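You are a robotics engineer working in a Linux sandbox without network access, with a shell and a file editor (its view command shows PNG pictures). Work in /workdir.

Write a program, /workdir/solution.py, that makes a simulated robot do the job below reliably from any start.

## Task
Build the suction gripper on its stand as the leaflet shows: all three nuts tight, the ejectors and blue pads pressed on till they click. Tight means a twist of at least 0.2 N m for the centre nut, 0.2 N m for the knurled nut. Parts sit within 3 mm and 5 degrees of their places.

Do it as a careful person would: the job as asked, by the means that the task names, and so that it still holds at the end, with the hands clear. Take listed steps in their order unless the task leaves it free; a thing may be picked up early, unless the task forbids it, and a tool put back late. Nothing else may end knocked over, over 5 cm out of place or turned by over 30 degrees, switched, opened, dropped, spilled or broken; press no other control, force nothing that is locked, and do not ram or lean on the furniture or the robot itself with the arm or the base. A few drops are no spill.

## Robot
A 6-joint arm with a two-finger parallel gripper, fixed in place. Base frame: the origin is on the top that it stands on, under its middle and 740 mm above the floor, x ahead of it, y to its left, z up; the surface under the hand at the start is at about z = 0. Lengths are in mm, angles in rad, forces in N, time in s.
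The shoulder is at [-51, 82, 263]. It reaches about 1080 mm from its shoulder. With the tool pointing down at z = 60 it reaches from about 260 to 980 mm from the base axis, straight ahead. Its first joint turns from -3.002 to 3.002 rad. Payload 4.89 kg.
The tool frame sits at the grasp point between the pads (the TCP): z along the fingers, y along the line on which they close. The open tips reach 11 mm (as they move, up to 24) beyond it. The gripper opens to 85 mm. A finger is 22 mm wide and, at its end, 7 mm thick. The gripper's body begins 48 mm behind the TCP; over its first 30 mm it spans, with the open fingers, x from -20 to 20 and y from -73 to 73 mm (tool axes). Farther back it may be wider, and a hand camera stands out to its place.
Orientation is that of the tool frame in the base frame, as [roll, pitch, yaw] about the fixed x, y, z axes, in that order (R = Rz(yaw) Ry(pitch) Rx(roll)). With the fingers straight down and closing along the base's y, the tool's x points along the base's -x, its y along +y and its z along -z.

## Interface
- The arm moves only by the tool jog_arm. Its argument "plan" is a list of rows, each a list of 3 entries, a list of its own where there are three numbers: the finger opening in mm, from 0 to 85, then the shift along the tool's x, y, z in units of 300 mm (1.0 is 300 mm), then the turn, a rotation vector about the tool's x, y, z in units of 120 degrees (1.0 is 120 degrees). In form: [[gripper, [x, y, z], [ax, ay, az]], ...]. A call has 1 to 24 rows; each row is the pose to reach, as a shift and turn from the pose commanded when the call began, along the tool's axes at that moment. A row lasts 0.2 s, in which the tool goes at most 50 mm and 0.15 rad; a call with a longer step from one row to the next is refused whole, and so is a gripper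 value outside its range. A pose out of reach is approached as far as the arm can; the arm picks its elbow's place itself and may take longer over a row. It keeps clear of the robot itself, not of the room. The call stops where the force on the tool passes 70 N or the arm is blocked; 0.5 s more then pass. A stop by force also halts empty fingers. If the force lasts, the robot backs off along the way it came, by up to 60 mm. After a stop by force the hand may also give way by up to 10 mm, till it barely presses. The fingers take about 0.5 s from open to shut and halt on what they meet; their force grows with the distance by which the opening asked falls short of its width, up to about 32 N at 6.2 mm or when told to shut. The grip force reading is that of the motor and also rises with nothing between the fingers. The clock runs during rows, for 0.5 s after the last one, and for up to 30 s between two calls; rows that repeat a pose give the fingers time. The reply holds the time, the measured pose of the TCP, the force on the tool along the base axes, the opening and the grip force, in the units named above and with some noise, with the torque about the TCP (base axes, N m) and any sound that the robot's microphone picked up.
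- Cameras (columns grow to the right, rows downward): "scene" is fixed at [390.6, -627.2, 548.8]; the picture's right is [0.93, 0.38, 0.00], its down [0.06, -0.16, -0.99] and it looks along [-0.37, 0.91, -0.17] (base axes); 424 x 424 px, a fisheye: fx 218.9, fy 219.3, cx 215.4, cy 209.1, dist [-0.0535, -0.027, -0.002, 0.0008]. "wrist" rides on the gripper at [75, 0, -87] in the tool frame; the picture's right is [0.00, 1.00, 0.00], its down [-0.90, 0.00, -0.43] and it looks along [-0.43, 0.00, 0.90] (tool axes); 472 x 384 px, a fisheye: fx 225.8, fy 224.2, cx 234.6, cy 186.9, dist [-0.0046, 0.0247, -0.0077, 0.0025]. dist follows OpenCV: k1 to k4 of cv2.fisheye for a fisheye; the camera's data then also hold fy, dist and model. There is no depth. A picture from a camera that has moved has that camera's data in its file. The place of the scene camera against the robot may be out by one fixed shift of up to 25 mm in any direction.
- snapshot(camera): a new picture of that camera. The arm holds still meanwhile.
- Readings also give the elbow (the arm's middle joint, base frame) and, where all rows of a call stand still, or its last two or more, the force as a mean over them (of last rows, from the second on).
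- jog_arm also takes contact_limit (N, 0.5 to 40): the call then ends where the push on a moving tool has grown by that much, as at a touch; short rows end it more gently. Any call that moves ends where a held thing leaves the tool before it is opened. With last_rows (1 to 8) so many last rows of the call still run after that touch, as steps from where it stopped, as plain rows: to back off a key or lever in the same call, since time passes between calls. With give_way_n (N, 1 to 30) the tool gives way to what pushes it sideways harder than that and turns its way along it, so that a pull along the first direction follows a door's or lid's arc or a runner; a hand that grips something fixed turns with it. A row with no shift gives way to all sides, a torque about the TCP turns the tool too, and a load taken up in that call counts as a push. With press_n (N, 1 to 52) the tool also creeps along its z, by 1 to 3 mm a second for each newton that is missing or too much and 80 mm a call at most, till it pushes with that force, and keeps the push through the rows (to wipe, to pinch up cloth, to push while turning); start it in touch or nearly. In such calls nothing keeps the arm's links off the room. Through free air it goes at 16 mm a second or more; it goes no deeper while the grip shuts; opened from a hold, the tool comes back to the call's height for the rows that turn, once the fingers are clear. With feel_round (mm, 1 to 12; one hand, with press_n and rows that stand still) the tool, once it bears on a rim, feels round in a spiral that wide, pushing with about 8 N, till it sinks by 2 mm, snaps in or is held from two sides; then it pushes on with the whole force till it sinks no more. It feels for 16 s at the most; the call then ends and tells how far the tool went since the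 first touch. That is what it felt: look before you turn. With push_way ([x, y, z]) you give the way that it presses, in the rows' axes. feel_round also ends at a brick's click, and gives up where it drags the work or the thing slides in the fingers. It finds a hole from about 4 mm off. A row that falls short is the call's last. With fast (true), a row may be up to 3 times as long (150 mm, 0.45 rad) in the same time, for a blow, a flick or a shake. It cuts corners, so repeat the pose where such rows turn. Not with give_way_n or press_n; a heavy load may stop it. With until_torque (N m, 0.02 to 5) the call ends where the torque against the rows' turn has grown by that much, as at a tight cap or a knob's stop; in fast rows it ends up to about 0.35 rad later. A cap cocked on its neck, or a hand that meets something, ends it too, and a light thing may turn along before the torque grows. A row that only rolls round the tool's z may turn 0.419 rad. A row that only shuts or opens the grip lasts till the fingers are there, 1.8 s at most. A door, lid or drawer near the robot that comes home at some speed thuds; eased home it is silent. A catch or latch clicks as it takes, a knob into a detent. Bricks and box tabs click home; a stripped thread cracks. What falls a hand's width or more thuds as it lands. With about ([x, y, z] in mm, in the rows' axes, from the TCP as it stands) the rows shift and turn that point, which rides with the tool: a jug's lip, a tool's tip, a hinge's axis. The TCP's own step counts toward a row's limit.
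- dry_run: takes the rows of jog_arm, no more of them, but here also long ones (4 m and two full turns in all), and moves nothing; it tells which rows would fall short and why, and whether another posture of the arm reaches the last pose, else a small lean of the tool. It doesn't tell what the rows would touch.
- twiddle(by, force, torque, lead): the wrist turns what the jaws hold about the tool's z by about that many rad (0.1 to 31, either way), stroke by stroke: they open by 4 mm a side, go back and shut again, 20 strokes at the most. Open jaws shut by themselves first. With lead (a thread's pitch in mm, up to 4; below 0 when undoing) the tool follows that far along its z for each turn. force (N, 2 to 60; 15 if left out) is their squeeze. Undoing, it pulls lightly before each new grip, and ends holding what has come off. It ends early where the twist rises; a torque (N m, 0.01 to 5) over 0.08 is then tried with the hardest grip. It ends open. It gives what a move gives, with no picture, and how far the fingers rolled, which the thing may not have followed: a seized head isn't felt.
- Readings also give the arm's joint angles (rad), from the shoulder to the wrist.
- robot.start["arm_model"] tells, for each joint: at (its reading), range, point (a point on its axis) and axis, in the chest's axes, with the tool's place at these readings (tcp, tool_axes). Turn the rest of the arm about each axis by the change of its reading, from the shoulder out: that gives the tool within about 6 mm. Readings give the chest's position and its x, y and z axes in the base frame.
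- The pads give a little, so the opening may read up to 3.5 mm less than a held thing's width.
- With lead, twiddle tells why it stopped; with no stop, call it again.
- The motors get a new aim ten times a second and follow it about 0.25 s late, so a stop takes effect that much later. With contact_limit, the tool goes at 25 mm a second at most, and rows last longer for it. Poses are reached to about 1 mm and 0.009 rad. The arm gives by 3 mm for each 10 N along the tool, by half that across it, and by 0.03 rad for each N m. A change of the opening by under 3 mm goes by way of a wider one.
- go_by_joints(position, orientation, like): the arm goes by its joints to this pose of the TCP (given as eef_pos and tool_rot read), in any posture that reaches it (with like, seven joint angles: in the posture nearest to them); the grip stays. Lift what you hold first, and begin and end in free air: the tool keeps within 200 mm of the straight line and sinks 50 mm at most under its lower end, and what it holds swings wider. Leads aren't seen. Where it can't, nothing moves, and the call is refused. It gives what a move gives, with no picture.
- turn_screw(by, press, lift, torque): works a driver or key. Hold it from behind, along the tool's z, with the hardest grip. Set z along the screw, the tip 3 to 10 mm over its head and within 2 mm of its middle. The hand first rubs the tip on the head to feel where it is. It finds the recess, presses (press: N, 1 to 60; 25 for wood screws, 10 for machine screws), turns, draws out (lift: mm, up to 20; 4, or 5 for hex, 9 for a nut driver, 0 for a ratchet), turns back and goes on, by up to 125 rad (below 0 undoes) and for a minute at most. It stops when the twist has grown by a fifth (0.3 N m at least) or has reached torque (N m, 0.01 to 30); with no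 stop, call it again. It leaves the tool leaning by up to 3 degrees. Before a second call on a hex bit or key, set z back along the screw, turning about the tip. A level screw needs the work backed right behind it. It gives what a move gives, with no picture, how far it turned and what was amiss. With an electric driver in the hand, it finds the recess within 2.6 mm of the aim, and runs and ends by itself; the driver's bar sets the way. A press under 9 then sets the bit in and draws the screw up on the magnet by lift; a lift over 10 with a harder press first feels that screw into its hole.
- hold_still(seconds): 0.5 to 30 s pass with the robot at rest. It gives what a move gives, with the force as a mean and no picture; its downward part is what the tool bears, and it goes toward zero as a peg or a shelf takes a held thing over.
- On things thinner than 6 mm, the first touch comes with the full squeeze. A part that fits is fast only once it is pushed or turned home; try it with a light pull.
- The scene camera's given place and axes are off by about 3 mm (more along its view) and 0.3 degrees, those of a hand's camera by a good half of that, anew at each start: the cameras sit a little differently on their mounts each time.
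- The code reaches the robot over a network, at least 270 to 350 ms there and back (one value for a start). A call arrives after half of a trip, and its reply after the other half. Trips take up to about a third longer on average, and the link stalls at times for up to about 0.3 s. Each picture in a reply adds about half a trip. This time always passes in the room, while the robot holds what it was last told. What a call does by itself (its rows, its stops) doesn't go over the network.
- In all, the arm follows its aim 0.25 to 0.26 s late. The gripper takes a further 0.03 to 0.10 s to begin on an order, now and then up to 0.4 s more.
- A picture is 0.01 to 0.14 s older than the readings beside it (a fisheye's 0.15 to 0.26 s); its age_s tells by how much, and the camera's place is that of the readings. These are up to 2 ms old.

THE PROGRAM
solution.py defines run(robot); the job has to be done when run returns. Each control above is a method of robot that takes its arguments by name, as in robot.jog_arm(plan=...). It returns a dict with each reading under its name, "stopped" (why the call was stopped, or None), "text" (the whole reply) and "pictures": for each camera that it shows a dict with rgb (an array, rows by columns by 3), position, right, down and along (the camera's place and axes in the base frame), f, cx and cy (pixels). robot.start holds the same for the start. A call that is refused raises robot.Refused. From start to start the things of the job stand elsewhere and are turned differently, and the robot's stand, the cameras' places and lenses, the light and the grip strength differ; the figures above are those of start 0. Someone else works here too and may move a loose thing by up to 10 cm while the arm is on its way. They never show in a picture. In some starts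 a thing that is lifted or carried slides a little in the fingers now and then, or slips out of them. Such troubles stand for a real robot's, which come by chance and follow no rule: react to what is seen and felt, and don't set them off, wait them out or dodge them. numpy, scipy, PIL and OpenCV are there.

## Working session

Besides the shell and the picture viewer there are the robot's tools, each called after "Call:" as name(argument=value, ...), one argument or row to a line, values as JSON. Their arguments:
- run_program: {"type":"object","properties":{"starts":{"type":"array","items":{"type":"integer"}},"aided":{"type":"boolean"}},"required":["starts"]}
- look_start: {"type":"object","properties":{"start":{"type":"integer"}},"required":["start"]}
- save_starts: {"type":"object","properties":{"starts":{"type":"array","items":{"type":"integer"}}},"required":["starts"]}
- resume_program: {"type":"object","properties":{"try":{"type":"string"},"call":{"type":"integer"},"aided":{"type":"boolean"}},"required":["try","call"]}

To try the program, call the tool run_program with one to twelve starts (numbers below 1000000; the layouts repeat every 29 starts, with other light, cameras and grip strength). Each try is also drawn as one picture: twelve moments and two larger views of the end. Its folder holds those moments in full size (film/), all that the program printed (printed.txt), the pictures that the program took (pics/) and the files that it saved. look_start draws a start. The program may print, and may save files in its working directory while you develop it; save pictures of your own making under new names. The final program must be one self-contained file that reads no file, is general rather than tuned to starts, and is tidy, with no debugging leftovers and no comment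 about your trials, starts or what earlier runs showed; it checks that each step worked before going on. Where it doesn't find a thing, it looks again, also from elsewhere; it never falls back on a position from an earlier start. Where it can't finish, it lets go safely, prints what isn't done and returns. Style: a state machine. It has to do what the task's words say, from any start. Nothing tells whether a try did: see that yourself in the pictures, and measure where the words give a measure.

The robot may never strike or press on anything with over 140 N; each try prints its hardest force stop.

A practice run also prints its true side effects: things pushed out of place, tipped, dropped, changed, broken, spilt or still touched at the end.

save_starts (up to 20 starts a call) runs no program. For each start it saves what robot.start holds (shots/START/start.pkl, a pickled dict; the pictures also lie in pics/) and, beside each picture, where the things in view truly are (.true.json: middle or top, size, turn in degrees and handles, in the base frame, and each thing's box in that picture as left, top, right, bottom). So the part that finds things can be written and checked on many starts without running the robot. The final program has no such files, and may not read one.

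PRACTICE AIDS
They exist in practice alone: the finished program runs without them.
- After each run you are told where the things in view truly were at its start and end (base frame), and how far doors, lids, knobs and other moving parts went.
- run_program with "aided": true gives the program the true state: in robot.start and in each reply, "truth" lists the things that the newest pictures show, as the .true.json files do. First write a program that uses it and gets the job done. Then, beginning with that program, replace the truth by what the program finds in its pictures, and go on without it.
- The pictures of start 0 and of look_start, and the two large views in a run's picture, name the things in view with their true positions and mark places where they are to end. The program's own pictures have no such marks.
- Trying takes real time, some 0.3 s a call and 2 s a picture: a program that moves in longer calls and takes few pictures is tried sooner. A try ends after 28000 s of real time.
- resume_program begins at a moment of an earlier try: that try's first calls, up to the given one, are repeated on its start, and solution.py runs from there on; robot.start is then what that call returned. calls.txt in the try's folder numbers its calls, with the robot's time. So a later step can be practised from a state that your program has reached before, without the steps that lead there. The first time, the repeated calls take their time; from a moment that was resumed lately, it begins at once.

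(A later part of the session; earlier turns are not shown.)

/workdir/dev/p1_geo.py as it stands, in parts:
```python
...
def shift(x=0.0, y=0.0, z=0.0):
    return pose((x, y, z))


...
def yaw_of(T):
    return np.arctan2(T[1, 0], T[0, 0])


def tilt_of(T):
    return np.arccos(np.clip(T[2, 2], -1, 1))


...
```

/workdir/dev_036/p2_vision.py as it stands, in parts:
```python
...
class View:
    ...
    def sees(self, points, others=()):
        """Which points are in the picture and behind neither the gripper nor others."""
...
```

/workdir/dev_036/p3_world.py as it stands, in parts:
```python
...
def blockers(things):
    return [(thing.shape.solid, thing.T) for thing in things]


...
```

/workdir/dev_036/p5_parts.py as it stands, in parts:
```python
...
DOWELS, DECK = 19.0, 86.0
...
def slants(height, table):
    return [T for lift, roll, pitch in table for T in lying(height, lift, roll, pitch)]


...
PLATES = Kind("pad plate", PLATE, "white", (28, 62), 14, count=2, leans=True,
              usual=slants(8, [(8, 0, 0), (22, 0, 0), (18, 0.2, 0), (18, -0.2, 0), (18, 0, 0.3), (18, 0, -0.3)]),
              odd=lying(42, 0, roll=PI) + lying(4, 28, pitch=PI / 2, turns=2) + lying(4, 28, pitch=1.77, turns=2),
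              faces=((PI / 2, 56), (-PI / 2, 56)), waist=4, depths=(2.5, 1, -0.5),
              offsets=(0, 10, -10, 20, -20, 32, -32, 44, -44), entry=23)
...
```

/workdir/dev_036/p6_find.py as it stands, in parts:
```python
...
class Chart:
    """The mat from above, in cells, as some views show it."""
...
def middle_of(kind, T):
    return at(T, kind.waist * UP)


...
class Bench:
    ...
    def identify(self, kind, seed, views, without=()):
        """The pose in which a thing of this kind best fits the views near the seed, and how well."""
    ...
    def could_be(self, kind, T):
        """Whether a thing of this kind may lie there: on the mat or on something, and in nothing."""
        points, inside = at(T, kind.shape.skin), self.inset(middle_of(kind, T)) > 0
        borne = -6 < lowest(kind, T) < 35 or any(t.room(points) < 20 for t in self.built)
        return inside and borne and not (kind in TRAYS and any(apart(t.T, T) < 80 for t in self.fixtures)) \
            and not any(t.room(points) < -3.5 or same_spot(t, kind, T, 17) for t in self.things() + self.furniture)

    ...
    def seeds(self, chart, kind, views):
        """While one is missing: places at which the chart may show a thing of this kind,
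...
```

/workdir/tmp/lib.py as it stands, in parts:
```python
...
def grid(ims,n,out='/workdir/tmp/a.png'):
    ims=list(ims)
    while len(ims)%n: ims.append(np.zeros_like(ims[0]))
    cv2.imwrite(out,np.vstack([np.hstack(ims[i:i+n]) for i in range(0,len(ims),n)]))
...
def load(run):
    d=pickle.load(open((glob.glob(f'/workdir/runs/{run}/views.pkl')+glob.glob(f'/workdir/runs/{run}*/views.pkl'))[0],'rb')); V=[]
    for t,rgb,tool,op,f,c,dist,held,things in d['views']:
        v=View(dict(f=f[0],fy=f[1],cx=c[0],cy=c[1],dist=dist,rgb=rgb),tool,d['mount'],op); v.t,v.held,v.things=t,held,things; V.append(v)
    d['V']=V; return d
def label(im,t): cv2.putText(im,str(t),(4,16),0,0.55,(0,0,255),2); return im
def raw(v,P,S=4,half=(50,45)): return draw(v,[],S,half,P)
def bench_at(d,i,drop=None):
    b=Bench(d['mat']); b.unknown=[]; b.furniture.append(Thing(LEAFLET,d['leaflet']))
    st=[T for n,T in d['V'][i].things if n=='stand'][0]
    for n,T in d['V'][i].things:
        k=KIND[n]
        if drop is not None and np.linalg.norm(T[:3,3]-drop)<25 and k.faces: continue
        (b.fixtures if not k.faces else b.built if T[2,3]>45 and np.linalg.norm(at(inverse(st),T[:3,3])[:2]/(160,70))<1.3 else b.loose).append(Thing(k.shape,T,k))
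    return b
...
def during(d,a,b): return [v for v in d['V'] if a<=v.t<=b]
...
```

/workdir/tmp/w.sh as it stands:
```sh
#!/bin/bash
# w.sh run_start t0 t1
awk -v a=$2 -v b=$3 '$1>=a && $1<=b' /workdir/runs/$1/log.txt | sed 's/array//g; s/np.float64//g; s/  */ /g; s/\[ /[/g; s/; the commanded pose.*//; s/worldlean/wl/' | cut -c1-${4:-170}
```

Call:
run_program(
  starts=[1178,1183,1184,1185,1186,1187,1188,1450,1451,1452,1453,1454],
)

```text
start 1178: the program ran to its end; ended at 1593 s after 579 calls; force stops 0; side effects: none; picture: runs/038_start1178/film.png
truly, at the start (base frame, mm): flange adapter middle [365.0, 381.0, 10.0], turned -170.0 degrees; cross beam middle [444.0, 500.0, 33.0], turned 90.0 degrees; pad plate middle [395.0, 245.0, 21.0], turned -50.0 degrees; pad plate middle [486.0, 24.0, 21.0], turned -4.0 degrees; centre nut middle [119.0, 376.0, 7.0], turned -145.0 degrees; knurled nut middle [441.0, -11.0, 7.0], turned -43.0 degrees; knurled nut middle [418.0, 57.0, 7.0], turned -21.0 degrees; vacuum ejector middle [381.0, 684.0, 18.0], turned 99.0 degrees; suction pad middle [408.0, 789.0, 10.0], turned 114.0 degrees; suction pad middle [320.0, 634.0, 10.0], turned 40.0 degrees; suction pad middle [171.0, 544.0, 10.0], turned -38.0 degrees; suction pad middle [277.0, 782.0, 18.0], turned -31.0 degrees; suction pad middle [191.0, 632.0, 10.0], turned -55.0 degrees; suction pad middle [272.0, 623.0, 10.0], turned -140.0 degrees
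truly, at the end (base frame, mm): flange adapter middle [274.0, 500.0, 60.0], turned -90.0 degrees; cross beam middle [275.0, 500.0, 87.0], turned 90.0 degrees; pad plate middle [274.0, 377.0, 103.0], turned -90.0 degrees; pad plate middle [274.0, 621.0, 103.0], turned 90.0 degrees; centre nut middle [274.0, 500.0, 89.0], turned -168.0 degrees; knurled nut middle [275.0, 622.0, 97.0], turned -3.0 degrees; knurled nut middle [275.0, 378.0, 97.0], turned 14.0 degrees; vacuum ejector middle [275.0, 436.0, 100.0], turned 90.0 degrees; vacuum ejector middle [275.0, 564.0, 100.0], turned 90.0 degrees; suction pad middle [325.0, 638.0, 126.0], turned 114.0 degrees; suction pad middle [325.0, 360.0, 126.0], turned 40.0 degrees; suction pad middle [223.0, 638.0, 126.0], turned -19.0 degrees; suction pad middle [223.0, 360.0, 126.0], turned -39.0 degrees; suction pad middle [325.0, 604.0, 126.0], turned -31.0 degrees; suction pad middle [223.0, 394.0, 126.0], turned 3.0 degrees; suction pad middle [223.0, 604.0, 126.0], turned -49.0 degrees
1435 put_on: the pad slipped out of the fingers
1496 put_aside: the pad slipped out of the fingers
the gripper is built

start 1183: the program ran to its end; ended at 1521 s after 556 calls; force stops 0; side effects: none; picture: runs/038_start1183/film.png
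truly, at the start (base frame, mm): flange adapter middle [455.0, -8.0, 10.0], turned -52.0 degrees; cross beam middle [259.0, 500.0, 25.0], turned -35.0 degrees; pad plate middle [425.0, 56.0, 21.0], turned -29.0 degrees; pad plate middle [327.0, 227.0, 23.0], turned 25.0 degrees; centre nut middle [258.0, -119.0, 8.0], turned -141.0 degrees; knurled nut middle [169.0, 192.0, 8.0], turned -66.0 degrees; knurled nut middle [377.0, 248.0, 8.0], turned -24.0 degrees; vacuum ejector middle [451.0, 594.0, 18.0], turned 177.0 degrees; vacuum ejector middle [444.0, 773.0, 18.0], turned -5.0 degrees; suction pad middle [352.0, 790.0, 11.0], turned -77.0 degrees; suction pad middle [72.0, 682.0, 11.0], turned 8.0 degrees; suction pad middle [386.0, 858.0, 11.0], turned 19.0 degrees; suction pad middle [442.0, 877.0, 11.0], turned -26.0 degrees; suction pad middle [492.0, 688.0, 11.0], turned 158.0 degrees; suction pad middle [130.0, 655.0, 11.0], turned -8.0 degrees; suction pad middle [170.0, 737.0, 11.0], turned 90.0 degrees
truly, at the end (base frame, mm): flange adapter middle [275.0, 400.0, 60.0], turned 90.0 degrees; cross beam middle [274.0, 400.0, 87.0], turned -90.0 degrees; pad plate middle [274.0, 521.0, 103.0], turned -90.0 degrees; pad plate middle [274.0, 278.0, 103.0], turned -90.0 degrees; centre nut middle [274.0, 400.0, 89.0], turned -51.0 degrees; knurled nut middle [274.0, 522.0, 97.0], turned -31.0 degrees; knurled nut middle [274.0, 278.0, 97.0], turned -49.0 degrees; vacuum ejector middle [275.0, 336.0, 100.0], turned -90.0 degrees; vacuum ejector middle [274.0, 464.0, 100.0], turned 89.0 degrees; suction pad middle [325.0, 539.0, 126.0], turned -76.0 degrees; suction pad middle [223.0, 295.0, 127.0], turned 12.0 degrees; suction pad middle [223.0, 538.0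, 126.0], turned 19.0 degrees; suction pad middle [325.0, 294.0, 128.0], turned -25.0 degrees; suction pad middle [325.0, 504.0, 126.0], turned 157.0 degrees; suction pad middle [223.0, 260.0, 126.0], turned 141.0 degrees; suction pad middle [223.0, 504.0, 126.0], turned 60.0 degrees
815 pick: the fingers didn't close on the knurled nut
the gripper is built

start 1184: the program ran to its end; ended at 1433 s after 539 calls; force stops 0; side effects: none; picture: runs/038_start1184/film.png
truly, at the start (base frame, mm): flange adapter middle [341.0, 194.0, 10.0], turned 55.0 degrees; cross beam middle [739.0, 176.0, 32.0], turned 62.0 degrees; pad plate middle [326.0, -143.0, 21.0], turned 76.0 degrees; pad plate middle [452.0, 101.0, 21.0], turned 67.0 degrees; centre nut middle [179.0, -76.0, 7.0], turned -173.0 degrees; knurled nut middle [573.0, -44.0, 7.0], turned -62.0 degrees; knurled nut middle [475.0, -51.0, 7.0], turned -149.0 degrees; vacuum ejector middle [603.0, 560.0, 18.0], turned 8.0 degrees; vacuum ejector middle [647.0, 322.0, 18.0], turned -20.0 degrees; suction pad middle [575.0, 384.0, 10.0], turned 159.0 degrees; suction pad middle [869.0, 295.0, 10.0], turned 154.0 degrees; suction pad middle [761.0, 338.0, 10.0], turned -99.0 degrees; suction pad middle [389.0, 274.0, 10.0], turned 69.0 degrees; suction pad middle [551.0, 427.0, 10.0], turned 73.0 degrees; suction pad middle [840.0, 325.0, 10.0], turned 48.0 degrees; leaflet middle [350.0, 434.0, 132.0], turned 41.0 degrees
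truly, at the end (base frame, mm): flange adapter middle [548.0, 229.0, 60.0], turned 44.0 degrees; cross beam middle [548.0, 229.0, 87.0], turned 45.0 degrees; pad plate middle [462.0, 143.0, 103.0], turned 45.0 degrees; pad plate middle [634.0, 316.0, 103.0], turned 45.0 degrees; centre nut middle [549.0, 229.0, 89.0], turned -147.0 degrees; knurled nut middle [635.0, 315.0, 97.0], turned -64.0 degrees; knurled nut middle [462.0, 143.0, 97.0], turned -143.0 degrees; vacuum ejector middle [594.0, 274.0, 100.0], turned -134.0 degrees; vacuum ejector middle [503.0, 184.0, 100.0], turned 46.0 degrees; suction pad middle [510.0, 119.0, 126.0], turned 163.0 degrees; suction pad middle [413.0, 167.0, 126.0], turned 1.0 degrees; suction pad middle [586.0, 340.0, 126.0], turned -123.0 degrees; suction pad middle [610.0, 364.0, 126.0], turned 152.0 degrees; suction pad middle [658.0, 268.0, 126.0], turned -101.0 degrees; suction pad middle [486.0, 95.0, 126.0], turned 38.0 degrees; suction pad middle [438.0, 191.0, 126.0], turned 74.0 degrees
101 pick: the pad plate isn't where it was
the gripper is built

start 1185: the program ran to its end; ended at 1529 s after 586 calls; force stops 0; side effects: none; picture: runs/038_start1185/film.png
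truly, at the start (base frame, mm): flange adapter middle [435.0, 84.0, 10.0], turned -133.0 degrees; cross beam middle [597.0, 110.0, 33.0], turned 45.0 degrees; pad plate middle [246.0, 131.0, 31.0], turned -15.0 degrees; pad plate middle [346.0, -114.0, 21.0], turned -154.0 degrees; centre nut middle [467.0, -97.0, 7.0], turned -20.0 degrees; knurled nut middle [298.0, 152.0, 7.0], turned 62.0 degrees; knurled nut middle [560.0, 166.0, 7.0], turned -15.0 degrees; vacuum ejector middle [846.0, 565.0, 18.0], turned 132.0 degrees; vacuum ejector middle [707.0, 277.0, 18.0], turned 128.0 degrees; suction pad middle [483.0, 382.0, 10.0], turned 95.0 degrees; suction pad middle [603.0, 431.0, 18.0], turned 153.0 degrees; suction pad middle [769.0, 382.0, 10.0], turned -98.0 degrees; suction pad middle [851.0, 418.0, 10.0], turned 143.0 degrees; suction pad middle [574.0, 368.0, 10.0], turned 178.0 degrees; suction pad middle [573.0, 293.0, 10.0], turned -22.0 degrees; suction pad middle [684.0, 417.0, 18.0], turned -170.0 degrees
truly, at the end (base frame, mm): flange adapter middle [477.0, 230.0, 60.0], turned -135.0 degrees; cross beam middle [477.0, 230.0, 87.0], turned 45.0 degrees; pad plate middle [391.0, 143.0, 103.0], turned -135.0 degrees; pad plate middle [563.0, 316.0, 103.0], turned -135.0 degrees; centre nut middle [477.0, 230.0, 89.0], turned -21.0 degrees; knurled nut middle [391.0, 143.0, 97.0], turned 40.0 degrees; knurled nut middle [564.0, 316.0, 97.0], turned -19.0 degrees; vacuum ejector middle [523.0, 275.0, 100.0], turned -135.0 degrees; vacuum ejector middle [432.0, 184.0, 100.0], turned -134.0 degrees; suction pad middle [342.0, 167.0, 126.0], turned 98.0 degrees; suction pad middle [366.0, 191.0, 126.0], turned 150.0 degrees; suction pad middle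 [611.0, 292.0, 126.0], turned -95.0 degrees; suction pad middle [539.0, 364.0, 126.0], turned 147.0 degrees; suction pad middle [515.0, 340.0, 126.0], turned 179.0 degrees; suction pad middle [415.0, 95.0, 126.0], turned -58.0 degrees; suction pad middle [587.0, 268.0, 126.0], turned 163.0 degrees
285 pick: the flange adapter isn't where it was
the gripper is built

start 1186: the program ran to its end; ended at 1268 s after 515 calls; force stops 0; side effects: none; picture: runs/038_start1186/film.png
truly, at the start (base frame, mm): flange adapter middle [407.0, 37.0, 10.0], turned 99.0 degrees; cross beam middle [412.0, 458.0, 31.0], turned 98.0 degrees; pad plate middle [277.0, 334.0, 23.0], turned 58.0 degrees; pad plate middle [460.0, 207.0, 21.0], turned -81.0 degrees; centre nut middle [494.0, 294.0, 7.0], turned -171.0 degrees; knurled nut middle [388.0, 140.0, 7.0], turned 161.0 degrees; knurled nut middle [508.0, 358.0, 7.0], turned -55.0 degrees; vacuum ejector middle [453.0, 682.0, 18.0], turned 111.0 degrees; vacuum ejector middle [350.0, 663.0, 18.0], turned 143.0 degrees; suction pad middle [403.0, 724.0, 10.0], turned 64.0 degrees; suction pad middle [337.0, 801.0, 10.0], turned 16.0 degrees; suction pad middle [281.0, 642.0, 10.0], turned 20.0 degrees; suction pad middle [141.0, 898.0, 10.0], turned 28.0 degrees; suction pad middle [423.0, 845.0, 10.0], turned -149.0 degrees; suction pad middle [297.0, 538.0, 20.0], turned -47.0 degrees; suction pad middle [207.0, 764.0, 18.0], turned -68.0 degrees
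truly, at the end (base frame, mm): flange adapter middle [275.0, 500.0, 60.0], turned 90.0 degrees; cross beam middle [275.0, 499.0, 87.0], turned 90.0 degrees; pad plate middle [348.0, 456.0, 59.0], turned -90.0 degrees; pad plate middle [275.0, 378.0, 103.0], turned -90.0 degrees; centre nut middle [275.0, 500.0, 89.0], turned -168.0 degrees; knurled nut middle [388.0, 140.0, 7.0], turned 161.0 degrees; knurled nut middle [508.0, 358.0, 7.0], turned -55.0 degrees; vacuum ejector middle [453.0, 682.0, 18.0], turned 111.0 degrees; vacuum ejector middle [101.0, 756.0, 18.0], turned -150.0 degrees; suction pad middle [403.0, 724.0, 10.0], turned 64.0 degrees; suction pad middle [337.0, 801.0, 10.0], turned 16.0 degrees; suction pad middle [160.0, 597.0, 10.0], turned 27.0 degrees; suction pad middle [141.0, 898.0, 10.0], turned 28.0 degrees; suction pad middle [160.0, 737.0, 10.0], turned -124.0 degrees; suction pad middle [160.0, 477.0, 10.0], turned -33.0 degrees; suction pad middle [207.0, 764.0, 18.0], turned -68.0 degrees
106 pick: the pad plate isn't where it was
342 put_on: the cross beam slipped out of the fingers
654 put_on: the pad plate slipped out of the fingers
1262 the pad plate is nowhere to be seen
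not done: pad plate, knurled nut, knurled nut, ejector, ejector, pad, pad, pad, pad, pad, pad, pad, pad

start 1187: the program ran to its end; ended at 1340 s after 494 calls; force stops 0; side effects: none; picture: runs/038_start1187/film.png
truly, at the start (base frame, mm): flange adapter middle [174.0, 374.0, 10.0], turned 161.0 degrees; cross beam middle [444.0, 414.0, 33.0], turned -78.0 degrees; pad plate middle [298.0, 340.0, 21.0], turned -75.0 degrees; pad plate middle [463.0, 184.0, 21.0], turned 92.0 degrees; centre nut middle [397.0, 365.0, 7.0], turned -45.0 degrees; knurled nut middle [367.0, 175.0, 7.0], turned 58.0 degrees; knurled nut middle [336.0, 102.0, 7.0], turned -33.0 degrees; vacuum ejector middle [367.0, 471.0, 18.0], turned 96.0 degrees; vacuum ejector middle [391.0, 745.0, 18.0], turned -126.0 degrees; suction pad middle [136.0, 807.0, 10.0], turned 121.0 degrees; suction pad middle [388.0, 672.0, 10.0], turned -91.0 degrees; suction pad middle [256.0, 763.0, 18.0], turned 33.0 degrees; suction pad middle [297.0, 718.0, 18.0], turned -89.0 degrees; suction pad middle [445.0, 722.0, 10.0], turned 145.0 degrees; suction pad middle [487.0, 810.0, 10.0], turned -162.0 degrees; suction pad middle [172.0, 543.0, 10.0], turned 89.0 degrees
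truly, at the end (base frame, mm): flange adapter middle [274.0, 500.0, 60.0], turned 90.0 degrees; cross beam middle [274.0, 500.0, 87.0], turned -90.0 degrees; pad plate middle [274.0, 621.0, 103.0], turned -90.0 degrees; pad plate middle [274.0, 377.0, 103.0], turned 90.0 degrees; centre nut middle [274.0, 500.0, 89.0], turned -32.0 degrees; knurled nut middle [274.0, 378.0, 97.0], turned 55.0 degrees; knurled nut middle [275.0, 622.0, 97.0], turned 14.0 degrees; vacuum ejector middle [275.0, 436.0, 100.0], turned 90.0 degrees; vacuum ejector middle [275.0, 564.0, 100.0], turned -90.0 degrees; suction pad middle [223.0, 638.0, 126.0], turned 121.0 degrees; suction pad middle [325.0, 394.0, 126.0], turned -91.0 degrees; suction pad middle [223.0, 604.0, 126.0], turned 34.0 degrees; suction pad middle [223.0, 394.0, 126.0], turned -89.0 degrees; suction pad middle [325.0, 604.0, 126.0], turned 145.0 degrees; suction pad middle [325.0, 638.0, 126.0], turned -163.0 degrees; suction pad middle [223.0, 360.0, 126.0], turned 89.0 degrees
158 pick: the flange adapter isn't where it was
the gripper is built

start 1188: the program ran to its end; ended at 1567 s after 601 calls; force stops 0; side effects: none; picture: runs/038_start1188/film.png
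truly, at the start (base frame, mm): flange adapter middle [580.0, 130.0, 10.0], turned 88.0 degrees; cross beam middle [633.0, 74.0, 33.0], turned 45.0 degrees; pad plate middle [467.0, -49.0, 21.0], turned -139.0 degrees; pad plate middle [317.0, -249.0, 21.0], turned 173.0 degrees; centre nut middle [443.0, -156.0, 7.0], turned -116.0 degrees; knurled nut middle [382.0, 89.0, 7.0], turned -164.0 degrees; knurled nut middle [447.0, 41.0, 7.0], turned -71.0 degrees; vacuum ejector middle [699.0, 62.0, 18.0], turned -178.0 degrees; vacuum ejector middle [646.0, 199.0, 18.0], turned 175.0 degrees; suction pad middle [629.0, 286.0, 10.0], turned -143.0 degrees; suction pad middle [511.0, 324.0, 10.0], turned 33.0 degrees; suction pad middle [681.0, 256.0, 10.0], turned -144.0 degrees; suction pad middle [714.0, 415.0, 18.0], turned -49.0 degrees; suction pad middle [634.0, 308.0, 10.0], turned 1.0 degrees; suction pad middle [706.0, 362.0, 18.0], turned -76.0 degrees; suction pad middle [829.0, 331.0, 10.0], turned -71.0 degrees
truly, at the end (base frame, mm): flange adapter middle [513.0, 194.0, 60.0], turned 45.0 degrees; cross beam middle [513.0, 194.0, 87.0], turned 45.0 degrees; pad plate middle [426.0, 108.0, 103.0], turned -135.0 degrees; pad plate middle [599.0, 280.0, 103.0], turned -135.0 degrees; centre nut middle [513.0, 194.0, 89.0], turned -81.0 degrees; knurled nut middle [426.0, 108.0, 97.0], turned -19.0 degrees; knurled nut middle [599.0, 280.0, 97.0], turned -62.0 degrees; vacuum ejector middle [468.0, 149.0, 100.0], turned -134.0 degrees; vacuum ejector middle [558.0, 239.0, 100.0], turned -135.0 degrees; suction pad middle [378.0, 132.0, 126.0], turned -114.0 degrees; suction pad middle [450.0, 60.0, 126.0], turned 1.0 degrees; suction pad middle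 [474.0, 84.0, 126.0], turned -176.0 degrees; suction pad middle [551.0, 304.0, 126.0], turned -48.0 degrees; suction pad middle [402.0, 156.0, 126.0], turned 14.0 degrees; suction pad middle [623.0, 232.0, 126.0], turned -75.0 degrees; suction pad middle [647.0, 256.0, 126.0], turned -70.0 degrees
696 pick: the knurled nut isn't where it was
the gripper is built

start 1450: the program ran to its end; ended at 1468 s after 544 calls; force stops 0; side effects: none; picture: runs/038_start1450/film.png
truly, at the start (base frame, mm): flange adapter middle [430.0, 134.0, 10.0], turned -153.0 degrees; cross beam middle [481.0, 24.0, 27.0], turned 31.0 degrees; pad plate middle [280.0, -169.0, 21.0], turned 91.0 degrees; pad plate middle [343.0, 145.0, 29.0], turned 14.0 degrees; centre nut middle [273.0, -63.0, 7.0], turned -145.0 degrees; knurled nut middle [550.0, -23.0, 7.0], turned -171.0 degrees; knurled nut middle [371.0, -153.0, 7.0], turned -44.0 degrees; vacuum ejector middle [615.0, 224.0, 18.0], turned -148.0 degrees; vacuum ejector middle [820.0, 703.0, 18.0], turned -42.0 degrees; suction pad middle [781.0, 408.0, 10.0], turned 164.0 degrees; suction pad middle [628.0, 449.0, 18.0], turned -41.0 degrees; suction pad middle [732.0, 298.0, 10.0], turned -153.0 degrees; suction pad middle [675.0, 352.0, 10.0], turned -32.0 degrees; suction pad middle [580.0, 342.0, 10.0], turned 52.0 degrees; suction pad middle [806.0, 446.0, 10.0], turned 179.0 degrees; suction pad middle [696.0, 690.0, 10.0], turned -29.0 degrees
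truly, at the end (base frame, mm): flange adapter middle [513.0, 265.0, 60.0], turned -135.0 degrees; cross beam middle [513.0, 265.0, 87.0], turned 45.0 degrees; pad plate middle [599.0, 351.0, 103.0], turned 45.0 degrees; pad plate middle [426.0, 179.0, 103.0], turned 45.0 degrees; centre nut middle [513.0, 265.0, 89.0], turned -115.0 degrees; knurled nut middle [426.0, 179.0, 97.0], turned -172.0 degrees; knurled nut middle [599.0, 351.0, 97.0], turned -14.0 degrees; vacuum ejector middle [468.0, 220.0, 100.0], turned -136.0 degrees; vacuum ejector middle [558.0, 310.0, 100.0], turned 44.0 degrees; suction pad middle [647.0, 327.0, 126.0], turned 164.0 degrees; suction pad middle [378.0, 203.0, 126.0], turned -39.0 degrees; suction pad middle [474.0, 155.0, 126.0], turned -153.0 degrees; suction pad middle [402.0, 227.0, 126.0], turned -59.0 degrees; suction pad middle [450.0, 131.0, 126.0], turned 26.0 degrees; suction pad middle [575.0, 400.0, 126.0], turned 179.0 degrees; suction pad middle [551.0, 376.0, 126.0], turned -29.0 degrees
the gripper is built

start 1451: the program ran to its end; ended at 1430 s after 536 calls; force stops 0; side effects: none; picture: runs/038_start1451/film.png
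truly, at the start (base frame, mm): flange adapter middle [277.0, 330.0, 10.0], turned 95.0 degrees; cross beam middle [401.0, 516.0, 25.0], turned 91.0 degrees; pad plate middle [352.0, 113.0, 23.0], turned 168.0 degrees; pad plate middle [188.0, 323.0, 29.0], turned 10.0 degrees; centre nut middle [92.0, 196.0, 8.0], turned 55.0 degrees; knurled nut middle [349.0, 306.0, 8.0], turned 102.0 degrees; knurled nut middle [469.0, 349.0, 8.0], turned 150.0 degrees; vacuum ejector middle [359.0, 883.0, 18.0], turned -133.0 degrees; vacuum ejector middle [513.0, 501.0, 18.0], turned 84.0 degrees; suction pad middle [479.0, 635.0, 11.0], turned 47.0 degrees; suction pad middle [172.0, 659.0, 11.0], turned 75.0 degrees; suction pad middle [187.0, 725.0, 11.0], turned 92.0 degrees; leaflet middle [19.0, 599.0, 133.0], turned 90.0 degrees
truly, at the end (base frame, mm): flange adapter middle [275.0, 500.0, 60.0], turned 90.0 degrees; cross beam middle [275.0, 500.0, 87.0], turned -90.0 degrees; pad plate middle [275.0, 622.0, 103.0], turned 90.0 degrees; pad plate middle [274.0, 378.0, 103.0], turned -90.0 degrees; centre nut middle [275.0, 500.0, 89.0], turned 18.0 degrees; knurled nut middle [274.0, 378.0, 97.0], turned 128.0 degrees; knurled nut middle [275.0, 622.0, 97.0], turned 150.0 degrees; vacuum ejector middle [275.0, 435.0, 100.0], turned -89.0 degrees; vacuum ejector middle [275.0, 564.0, 100.0], turned 91.0 degrees; suction pad middle [326.0, 638.0, 126.0], turned -13.0 degrees; suction pad middle [224.0, 605.0, 126.0], turned 136.0 degrees; suction pad middle [224.0, 639.0, 126.0], turned -128.0 degrees; suction pad middle [325.0, 395.0, 127.0], turned 47.0 degrees; suction pad middle [325.0, 361.0, 126.0], turned -45.0 degrees; suction pad middle [326.0, 604.0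, 126.0], turned -34.0 degrees; suction pad middle [223.0, 361.0, 126.0], turned 105.0 degrees
197 pick: the flange adapter slipped out of the fingers
261 pick: the fingers didn't close on the cross beam
280 pick: the fingers met something beside the cross beam
627 put_on: the pad plate slipped out of the fingers
the gripper is built

start 1452: the program ran to its end; ended at 1511 s after 580 calls; force stops 0; side effects: none; picture: runs/038_start1452/film.png
truly, at the start (base frame, mm): flange adapter middle [468.0, 352.0, 10.0], turned -141.0 degrees; cross beam middle [284.0, 474.0, 27.0], turned -123.0 degrees; pad plate middle [201.0, 239.0, 35.0], turned -84.0 degrees; pad plate middle [397.0, 201.0, 21.0], turned 171.0 degrees; knurled nut middle [267.0, 366.0, 7.0], turned 92.0 degrees; knurled nut middle [335.0, 196.0, 7.0], turned 162.0 degrees; vacuum ejector middle [357.0, 730.0, 18.0], turned -45.0 degrees; vacuum ejector middle [113.0, 783.0, 18.0], turned 31.0 degrees; suction pad middle [129.0, 897.0, 10.0], turned -52.0 degrees; suction pad middle [400.0, 554.0, 10.0], turned 126.0 degrees; suction pad middle [390.0, 665.0, 10.0], turned 76.0 degrees; suction pad middle [417.0, 854.0, 10.0], turned -16.0 degrees; suction pad middle [157.0, 505.0, 10.0], turned -109.0 degrees; suction pad middle [245.0, 910.0, 18.0], turned 60.0 degrees; suction pad middle [240.0, 662.0, 10.0], turned -130.0 degrees; suction pad middle [260.0, 840.0, 18.0], turned -21.0 degrees
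truly, at the end (base frame, mm): flange adapter middle [275.0, 550.0, 60.0], turned -91.0 degrees; cross beam middle [275.0, 550.0, 87.0], turned -90.0 degrees; pad plate middle [274.0, 428.0, 103.0], turned -90.0 degrees; pad plate middle [276.0, 672.0, 103.0], turned 90.0 degrees; centre nut middle [275.0, 550.0, 89.0], turned -144.0 degrees; knurled nut middle [275.0, 428.0, 97.0], turned 37.0 degrees; knurled nut middle [275.0, 672.0, 97.0], turned -162.0 degrees; vacuum ejector middle [275.0, 486.0, 100.0], turned -90.0 degrees; vacuum ejector middle [275.0, 614.0, 100.0], turned 90.0 degrees; suction pad middle [225.0, 689.0, 126.0], turned -52.0 degrees; suction pad middle [325.0, 411.0, 126.0], turned 124.0 degrees; suction pad middle [326.0, 445.0, 126.0], turned -14.0 degrees; suction pad middle [327.0, 655.0, 126.0], turned -45.0 degrees; suction pad middle [223.0, 411.0, 126.0], turned -107.0 degrees; suction pad middle [225.0, 655.0, 126.0], turned 30.0 degrees; suction pad middle [224.0, 445.0, 126.0], turned -131.0 degrees
363 put_on: the centre nut slipped out of the fingers
the gripper is built

start 1453: the program ran to its end; ended at 1459 s after 553 calls; force stops 0; side effects: none; picture: runs/038_start1453/film.png
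truly, at the start (base frame, mm): flange adapter middle [459.0, 348.0, 10.0], turned 68.0 degrees; cross beam middle [318.0, 469.0, 26.0], turned -18.0 degrees; pad plate middle [316.0, 107.0, 31.0], turned 4.0 degrees; pad plate middle [225.0, 332.0, 32.0], turned 38.0 degrees; centre nut middle [332.0, 384.0, 7.0], turned 128.0 degrees; knurled nut middle [356.0, 248.0, 7.0], turned 50.0 degrees; knurled nut middle [398.0, 89.0, 7.0], turned 59.0 degrees; vacuum ejector middle [89.0, 866.0, 18.0], turned 133.0 degrees; vacuum ejector middle [440.0, 808.0, 18.0], turned 107.0 degrees; suction pad middle [42.0, 777.0, 10.0], turned 69.0 degrees; suction pad middle [354.0, 943.0, 10.0], turned 43.0 degrees; leaflet middle [8.0, 434.0, 133.0], turned 88.0 degrees
truly, at the end (base frame, mm): flange adapter middle [275.0, 550.0, 60.0], turned 90.0 degrees; cross beam middle [275.0, 550.0, 87.0], turned 90.0 degrees; pad plate middle [275.0, 427.0, 103.0], turned -90.0 degrees; pad plate middle [275.0, 671.0, 103.0], turned -90.0 degrees; centre nut middle [275.0, 550.0, 89.0], turned 160.0 degrees; knurled nut middle [275.0, 428.0, 97.0], turned 54.0 degrees; knurled nut middle [275.0, 672.0, 97.0], turned 116.0 degrees; vacuum ejector middle [275.0, 613.0, 100.0], turned 90.0 degrees; vacuum ejector middle [275.0, 485.0, 100.0], turned 90.0 degrees; suction pad middle [326.0, 688.0, 126.0], turned 167.0 degrees; suction pad middle [224.0, 444.0, 126.0], turned 10.0 degrees; suction pad middle [224.0, 654.0, 126.0], turned -87.0 degrees; suction pad middle [224.0, 410.0, 126.0], turned -129.0 degrees; suction pad middle [223.0, 688.0, 126.0], turned 70.0 degrees; suction pad middle [326.0, 444.0, 126.0], turned -177.0 degrees; suction pad middle [326.0, 654.0, 126.0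], turned 104.0 degrees
the gripper is built

start 1454: the program ran to its end; ended at 1436 s after 535 calls; force stops 0; side effects: none; picture: runs/038_start1454/film.png
truly, at the start (base frame, mm): flange adapter middle [336.0, 341.0, 10.0], turned 23.0 degrees; cross beam middle [363.0, 570.0, 24.0], turned 119.0 degrees; pad plate middle [185.0, 313.0, 21.0], turned -44.0 degrees; pad plate middle [466.0, 25.0, 21.0], turned -15.0 degrees; centre nut middle [239.0, 378.0, 7.0], turned 131.0 degrees; knurled nut middle [375.0, 189.0, 7.0], turned -165.0 degrees; knurled nut middle [400.0, 271.0, 7.0], turned -67.0 degrees; vacuum ejector middle [191.0, 670.0, 18.0], turned -86.0 degrees; suction pad middle [443.0, 854.0, 10.0], turned 34.0 degrees; suction pad middle [446.0, 744.0, 10.0], turned -124.0 degrees; suction pad middle [113.0, 824.0, 10.0], turned 62.0 degrees; suction pad middle [382.0, 751.0, 10.0], turned -74.0 degrees; suction pad middle [508.0, 614.0, 10.0], turned -24.0 degrees; suction pad middle [300.0, 962.0, 10.0], turned 110.0 degrees; suction pad middle [434.0, 923.0, 10.0], turned -45.0 degrees; suction pad middle [182.0, 728.0, 10.0], turned 126.0 degrees
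truly, at the end (base frame, mm): flange adapter middle [275.0, 499.0, 60.0], turned 90.0 degrees; cross beam middle [275.0, 499.0, 87.0], turned 90.0 degrees; pad plate middle [275.0, 377.0, 103.0], turned -90.0 degrees; pad plate middle [275.0, 621.0, 103.0], turned 90.0 degrees; centre nut middle [275.0, 500.0, 89.0], turned 126.0 degrees; knurled nut middle [276.0, 621.0, 97.0], turned -164.0 degrees; knurled nut middle [274.0, 377.0, 97.0], turned -64.0 degrees; vacuum ejector middle [276.0, 563.0, 100.0], turned 90.0 degrees; vacuum ejector middle [275.0, 435.0, 100.0], turned 91.0 degrees; suction pad middle [224.0, 360.0, 126.0], turned 36.0 degrees; suction pad middle [326.0, 638.0, 126.0], turned -125.0 degrees; suction pad middle [224.0, 638.0, 127.0], turned 62.0 degrees; suction pad middle [326.0, 604.0, 126.0], turned -75.0 degrees; suction pad middle [326.0, 360.0, 126.0], turned -26.0 degrees; suction pad middle [224.0, 604.0, 126.0], turned 141.0 degrees; suction pad middle [326.0, 394.0, 126.0], turned -136.0 degrees
the gripper is built
```

```bash
cd /workdir && for r in runs/03[678]_*; do echo -n "${r#runs/}:$(grep -c "heard: snap" $r/log.txt)/$(grep -c "torque asked" $r/log.txt) "; done | sed 's/_start/_/g'; echo; tmp/w.sh 038_start1183 1270 1521 130 | grep "press\|reply\|height\|SAY\|hold" | awk '/SAY/{n++} {print n": "$0}' | grep -v "press 2 \|press 6 " | cut -c1-120| head -50; cat > tmp/t.py <<'E'
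exec(open('/workdir/tmp/lib.py').read())
d=load('038_start1186'); V=during(d,654,1270); P=np.array([348,456,59.])
B=sorted([v for v in V if v.sees(P[None])[0]],key=lambda v:np.linalg.norm(v.eye-P))
S=V[:2]+B[:4]
grid([label(raw(v,P,2.2,(100,85)),'%.0f'%v.t) for v in S],3)
E
OMP_NUM_THREADS=1 python3 tmp/t.py
```

```text
036_1160:10/3 036_1161:10/3 036_1162:10/3 036_1163:10/3 036_1164:10/3 036_1165:10/3 036_1166:10/3 036_1167:10/3 036_1168:10/3 036_1169:10/3 036_1170:10/3 036_896:10/3 037_1171:10/3 037_1172:10/3 037_1173:10/3 037_1174:10/3 037_1175:10/3 037_1176:10/3 037_1177:10/3 037_1178:10/3 037_1179:10/3 037_1180:10/3 037_1181:10/3 037_1182:10/3 038_1178:10/3 038_1183:10/3 038_1184:10/3 038_1185:10/3 038_1186:0/1 038_1187:10/3 038_1188:10/3 038_1450:10/3 038_1451:10/3 038_1452:10/3 038_1453:10/3 038_1454:10/3 
:  1284.7 hold q 0.88 change [0.33 -0.07 0. -0. -0. 0. ] mid [-0.68 0.07 14.9 ] w 20.0
:  1292.8 hold q 0.84 change [0. -0.05 -0.03 0. -0. 0. ] mid [-0.68 0.12 14.93] w 20.0
:  1302.8 hold q 0.84 change [0. 0.03 -0.05 -0. -0. 0. ] mid [-0.68 0.08 14.98] w 20.0
:  1308.3 reply ['the tool went since the first touch: [0.6, 0.3, -4.8]', 'heard: snap', 'stopped in row 2: it sank and 
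:  1312.5 height 1.01 [0.2 0.22 1.01 -0.01 0.01 -0. ] 
1:  1312.5 SAY the pad is on
1:  1326.1 hold q 0.88 change [0.77 -0.14 0. -0. -0. 0. ] mid [-0.63 0.14 14.4 ] w 19.7
1:  1332.5 hold q 0.88 change [0. -0.02 0.01 0. -0. 0. ] mid [-0.63 0.16 14.39] w 19.7
2:  1340.6 SAY put the pad aside
2:  1368.5 hold q 0.66 change [0.82 -0.12 0. 0. -0. 0. ] mid [-0.87 0.12 15.5 ] w 19.6
2:  1375.8 hold q 0.80 change [0. -0.04 -0.13 0. -0. 0. ] mid [-0.87 0.16 15.62] w 19.6
2:  1381.3 reply ['heard: snap']
2:  1381.3 press 18 {} off [-1. 0.06 -1.04] tilt 0.1 yaw 0.3 F [-1.16 0.16 10.91]
2:  1385.3 height -0.13 [-0.13 0.19 -0.13 -0.02 -0. -0. ] 
3:  1385.3 SAY the pad is on
3:  1406.3 hold q 0.92 change [0.7 -0.18 0. -0. -0. 0. ] mid [-0.17 0.18 15.7 ] w 20.2
3:  1412.8 hold q 0.92 change [0. 0.01 -0.02 0. -0. 0. ] mid [-0.17 0.17 15.72] w 20.2
3:  1422.9 reply ['heard: snap']
3:  1422.9 press 18 {} off [0.25 -0.61 -0.32] tilt 0.3 yaw 0.3 F [0.03 1.26 12.81]
3:  1426.9 height 0.03 [0.18 0.08 0.03 -0. 0.01 -0. ] 
4:  1426.9 SAY the pad is on
4:  1438.5 hold q 0.80 change [0.88 0.08 0. -0. -0. 0. ] mid [-1.22 -0.08 16. ] w 19.2
4:  1444.3 hold q 0.80 change [0. -0.03 0. -0. -0. 0. ] mid [-1.22 -0.05 16. ] w 19.2
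4:  1452.2 reply ['heard: snap']
4:  1452.2 press 18 {} off [0.41 -0.84 -0.5 ] tilt 0.1 yaw -0.0 F [-1.62 0.61 12.36]
4:  1456.9 height -0.49 [0.22 -0.27 -0.49 0.02 0.01 -0. ] 
5:  1456.9 SAY the pad is on
5:  1468.8 hold q 0.88 change [0.14 0.04 -0. -0. -0. 0. ] mid [0.46 -0.04 14.7 ] w 19.2
5:  1474.6 hold q 0.88 change [0. -0.03 -0.03 -0. -0. 0. ] mid [0.46 -0.01 14.73] w 19.2
5:  1482.4 reply ['heard: snap']
5:  1482.4 press 18 {} off [0.59 -0.73 -0.36] tilt 0.4 yaw -0.2 F [-1.36 1.39 12.7 ]
5:  1486.5 height 0.38 [0.24 0.09 0.38 -0.01 0.02 -0. ] 
6:  1486.5 SAY the pad is on
6:  1498.2 hold q 0.84 change [-0.4 -0.1 -0. -0. -0. 0. ] mid [0.47 0.1 14.9 ] w 19.7
6:  1504.6 hold q 0.84 change [0. -0.06 -0.05 0. -0. 0. ] mid [0.47 0.17 14.95] w 19.7
6:  1512.1 reply ['heard: snap']
6:  1512.1 press 18 {} off [0.34 -0.38 0.02] tilt 0.4 yaw 0.3 F [-1.97 1.16 13.44]
6:  1516.1 height 1.16 [0.23 0.2 1.16 -0.01 0.02 -0. ] 
7:  1516.1 SAY the pad is on
```

View /workdir/tmp/a.png

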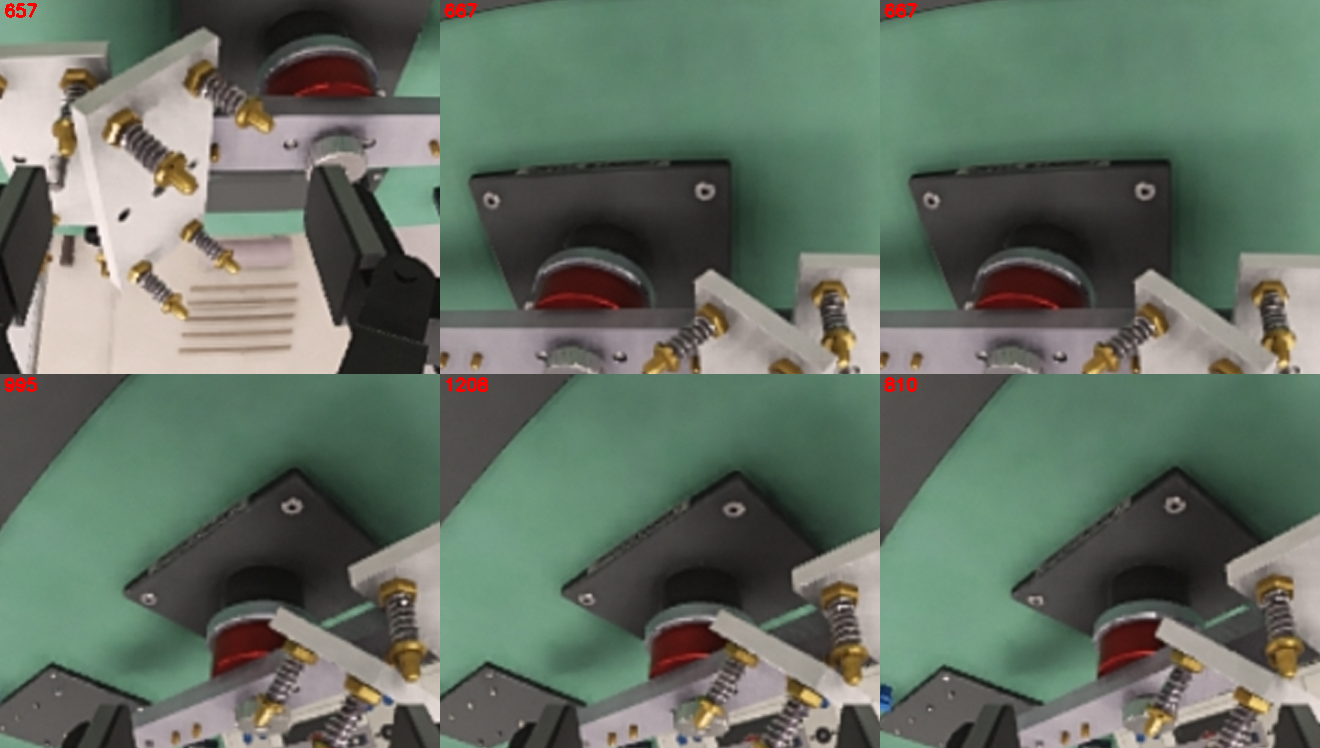

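```bash
cd /workdir && tmp/w.sh 038_start1186 640 760 150 | grep -v "look\|settle" | head -14; grep -n "reply" runs/038_start1186/log.txt | tail -3 | cut -c1-200; cat > tmp/t.py <<'E'
exec(open('/workdir/tmp/lib.py').read())
d=load('038_start1186'); V=during(d,654,1270); i=d['V'].index(V[0])
print([v.t for v in V[:10]])
if len(sys.argv)>1: PLATES.usual=PLATES.usual+slants(8,eval(sys.argv[1]))
for W in (V[:2],V[5:19],V[19:33]):
    b=bench_at(d,i); t0=time.time()
    ch=Chart(shift(z=DECK)@b.mat,W,blockers(b.furniture))
    for seed,seeing,stray in b.seeds(ch,PLATES,W):
        T,s=b.identify(PLATES,seed,seeing); print('  seed',seed[:3,3],round(np.degrees(yaw_of(seed))),'->',middle_of(PLATES,T),round(np.degrees(tilt_of(T))),round(s,2),b.could_be(PLATES,T))
    print(time.time()-t0)
E
OMP_NUM_THREADS=1 python3 tmp/t.py; OMP_NUM_THREADS=1 python3 tmp/t.py "[(25,0,0.65),(25,0,-0.65)]"
```

```text
 642.3 feel [-0.64 -0.43 -0.08]
 644.0 grip 45.0 55.8 [-0.04 -0.09 0.72]
 644.0 hold q 0.91 change [0.22 0.09 -0.32 -0.2 0.05 -0.1 ] mid [0.4 -0.16 19.17] w 55.8
 646.4 feel [0.48 0.07 0.13]
 652.6 reply ['stopped in row 24: the held thing left the tool
 654.0 SAY put_on: the pad plate slipped out of the fingers
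 667.0 detect 2 []
 692.3 detect 2 []
 737.6 height None checking
198:  559.0     reply ['fingers rolled: 19.024', 'strokes: 7']
204:  591.6     reply ['fingers rolled: 0.942', 'strokes: 2', 'stopped: the twist at the wrist rose to the torque asked for']
238:  652.6     reply ['stopped in row 24: the held thing left the tool; the commanded pose is now the measured one']
[657.0, 667.0, 689.3, 692.3, 701.6, 704.6, 712.9, 715.9, 721.2, 724.2]
  seed [287.43 414.3   86.17] -130 -> [282.69 403.76 110.97] 90 0.15 True
  seed [259.92 396.82  86.17] 120 -> [258.97 399.17 103.13] 22 0.24 False
  seed [262.45 436.81  86.17] -130 -> [261.5  433.57  46.28] 169 0.17 True
  seed [317.41 384.28  86.17] -137 -> [292.39 382.53 124.16] 176 0.26 True
  seed [227.41 384.34  86.17] -174 -> [230.73 377.54 112.86] 26 0.2 True
  seed [294.95 446.79  86.17] -93 -> [265.87 434.49 113.08] 100 0.37 True
  seed [292.46 451.79  86.17] -115 -> [296.7  458.62 116.01] 172 0.28 False
  seed [309.92 396.78  86.17] 90 -> [314.71 405.04 129.42] 175 0.3 False
  seed [267.44 434.31  86.17] 134 -> [269.41 432.96  96.52] 18 0.23 False
5.870397329330444
  seed [275.05 589.31  86.17] 179 -> [280.9  585.07  92.41] 30 0.34 False
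  seed [274.92 389.31  86.17] 97 -> [274.42 375.43  81.3 ] 9 0.42 False
  seed [275.02 554.31  86.17] 179 -> [291.74 543.47 108.97] 89 0.37 False
  seed [275.   519.31  86.17] 179 -> [268.37 515.47  89.95] 27 0.27 False
3.9703142642974854
  seed [279.9  369.3   86.17] 90 -> [275.09 377.2   86.26] 0 0.83 False
  seed [282.51 531.8   86.17] 179 -> [284.53 519.68 108.25] 76 0.46 True
  seed [282.52 551.8   86.17] 179 -> [295.66 533.86 110.14] 80 0.51 True
  seed [282.49 509.3   86.17] 179 -> [284.52 521.55 108.23] 76 0.45 True
4.095454454421997
[657.0, 667.0, 689.3, 692.3, 701.6, 704.6, 712.9, 715.9, 721.2, 724.2]
  seed [287.43 414.3   86.17] -130 -> [297.14 412.4   98.95] 39 0.18 False
  seed [259.92 396.82  86.17] 120 -> [258.97 399.17 103.13] 22 0.24 False
  seed [262.45 436.81  86.17] -130 -> [259.71 434.79 113.06] 45 0.21 True
  seed [317.41 384.28  86.17] -137 -> [292.39 382.53 124.16] 176 0.26 True
  seed [227.41 384.34  86.17] -174 -> [232.45 378.92 106.18] 32 0.21 True
  seed [294.95 446.79  86.17] -93 -> [265.87 434.49 113.08] 100 0.37 True
  seed [292.46 451.79  86.17] -115 -> [296.7  458.62 116.01] 172 0.28 False
  seed [309.92 396.78  86.17] 90 -> [314.71 405.04 129.42] 175 0.3 False
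  seed [267.44 434.31  86.17] 134 -> [269.41 432.96  96.52] 18 0.23 False
6.139098882675171
  seed [275.05 589.31  86.17] 179 -> [280.9  585.07  92.41] 30 0.34 False
  seed [274.92 389.31  86.17] 97 -> [274.42 375.43  81.3 ] 9 0.42 False
  seed [275.02 554.31  86.17] 179 -> [291.74 543.47 108.97] 89 0.37 False
  seed [275.   519.31  86.17] 179 -> [268.37 515.47  89.95] 27 0.27 False
4.014836549758911
  seed [279.9  369.3   86.17] 90 -> [275.09 377.2   86.26] 0 0.83 False
  seed [282.51 531.8   86.17] 179 -> [284.53 519.68 108.25] 76 0.46 True
  seed [282.52 551.8   86.17] 179 -> [295.66 533.86 110.14] 80 0.51 True
  seed [282.49 509.3   86.17] 179 -> [284.52 521.55 108.23] 76 0.45 True
4.373100757598877
```

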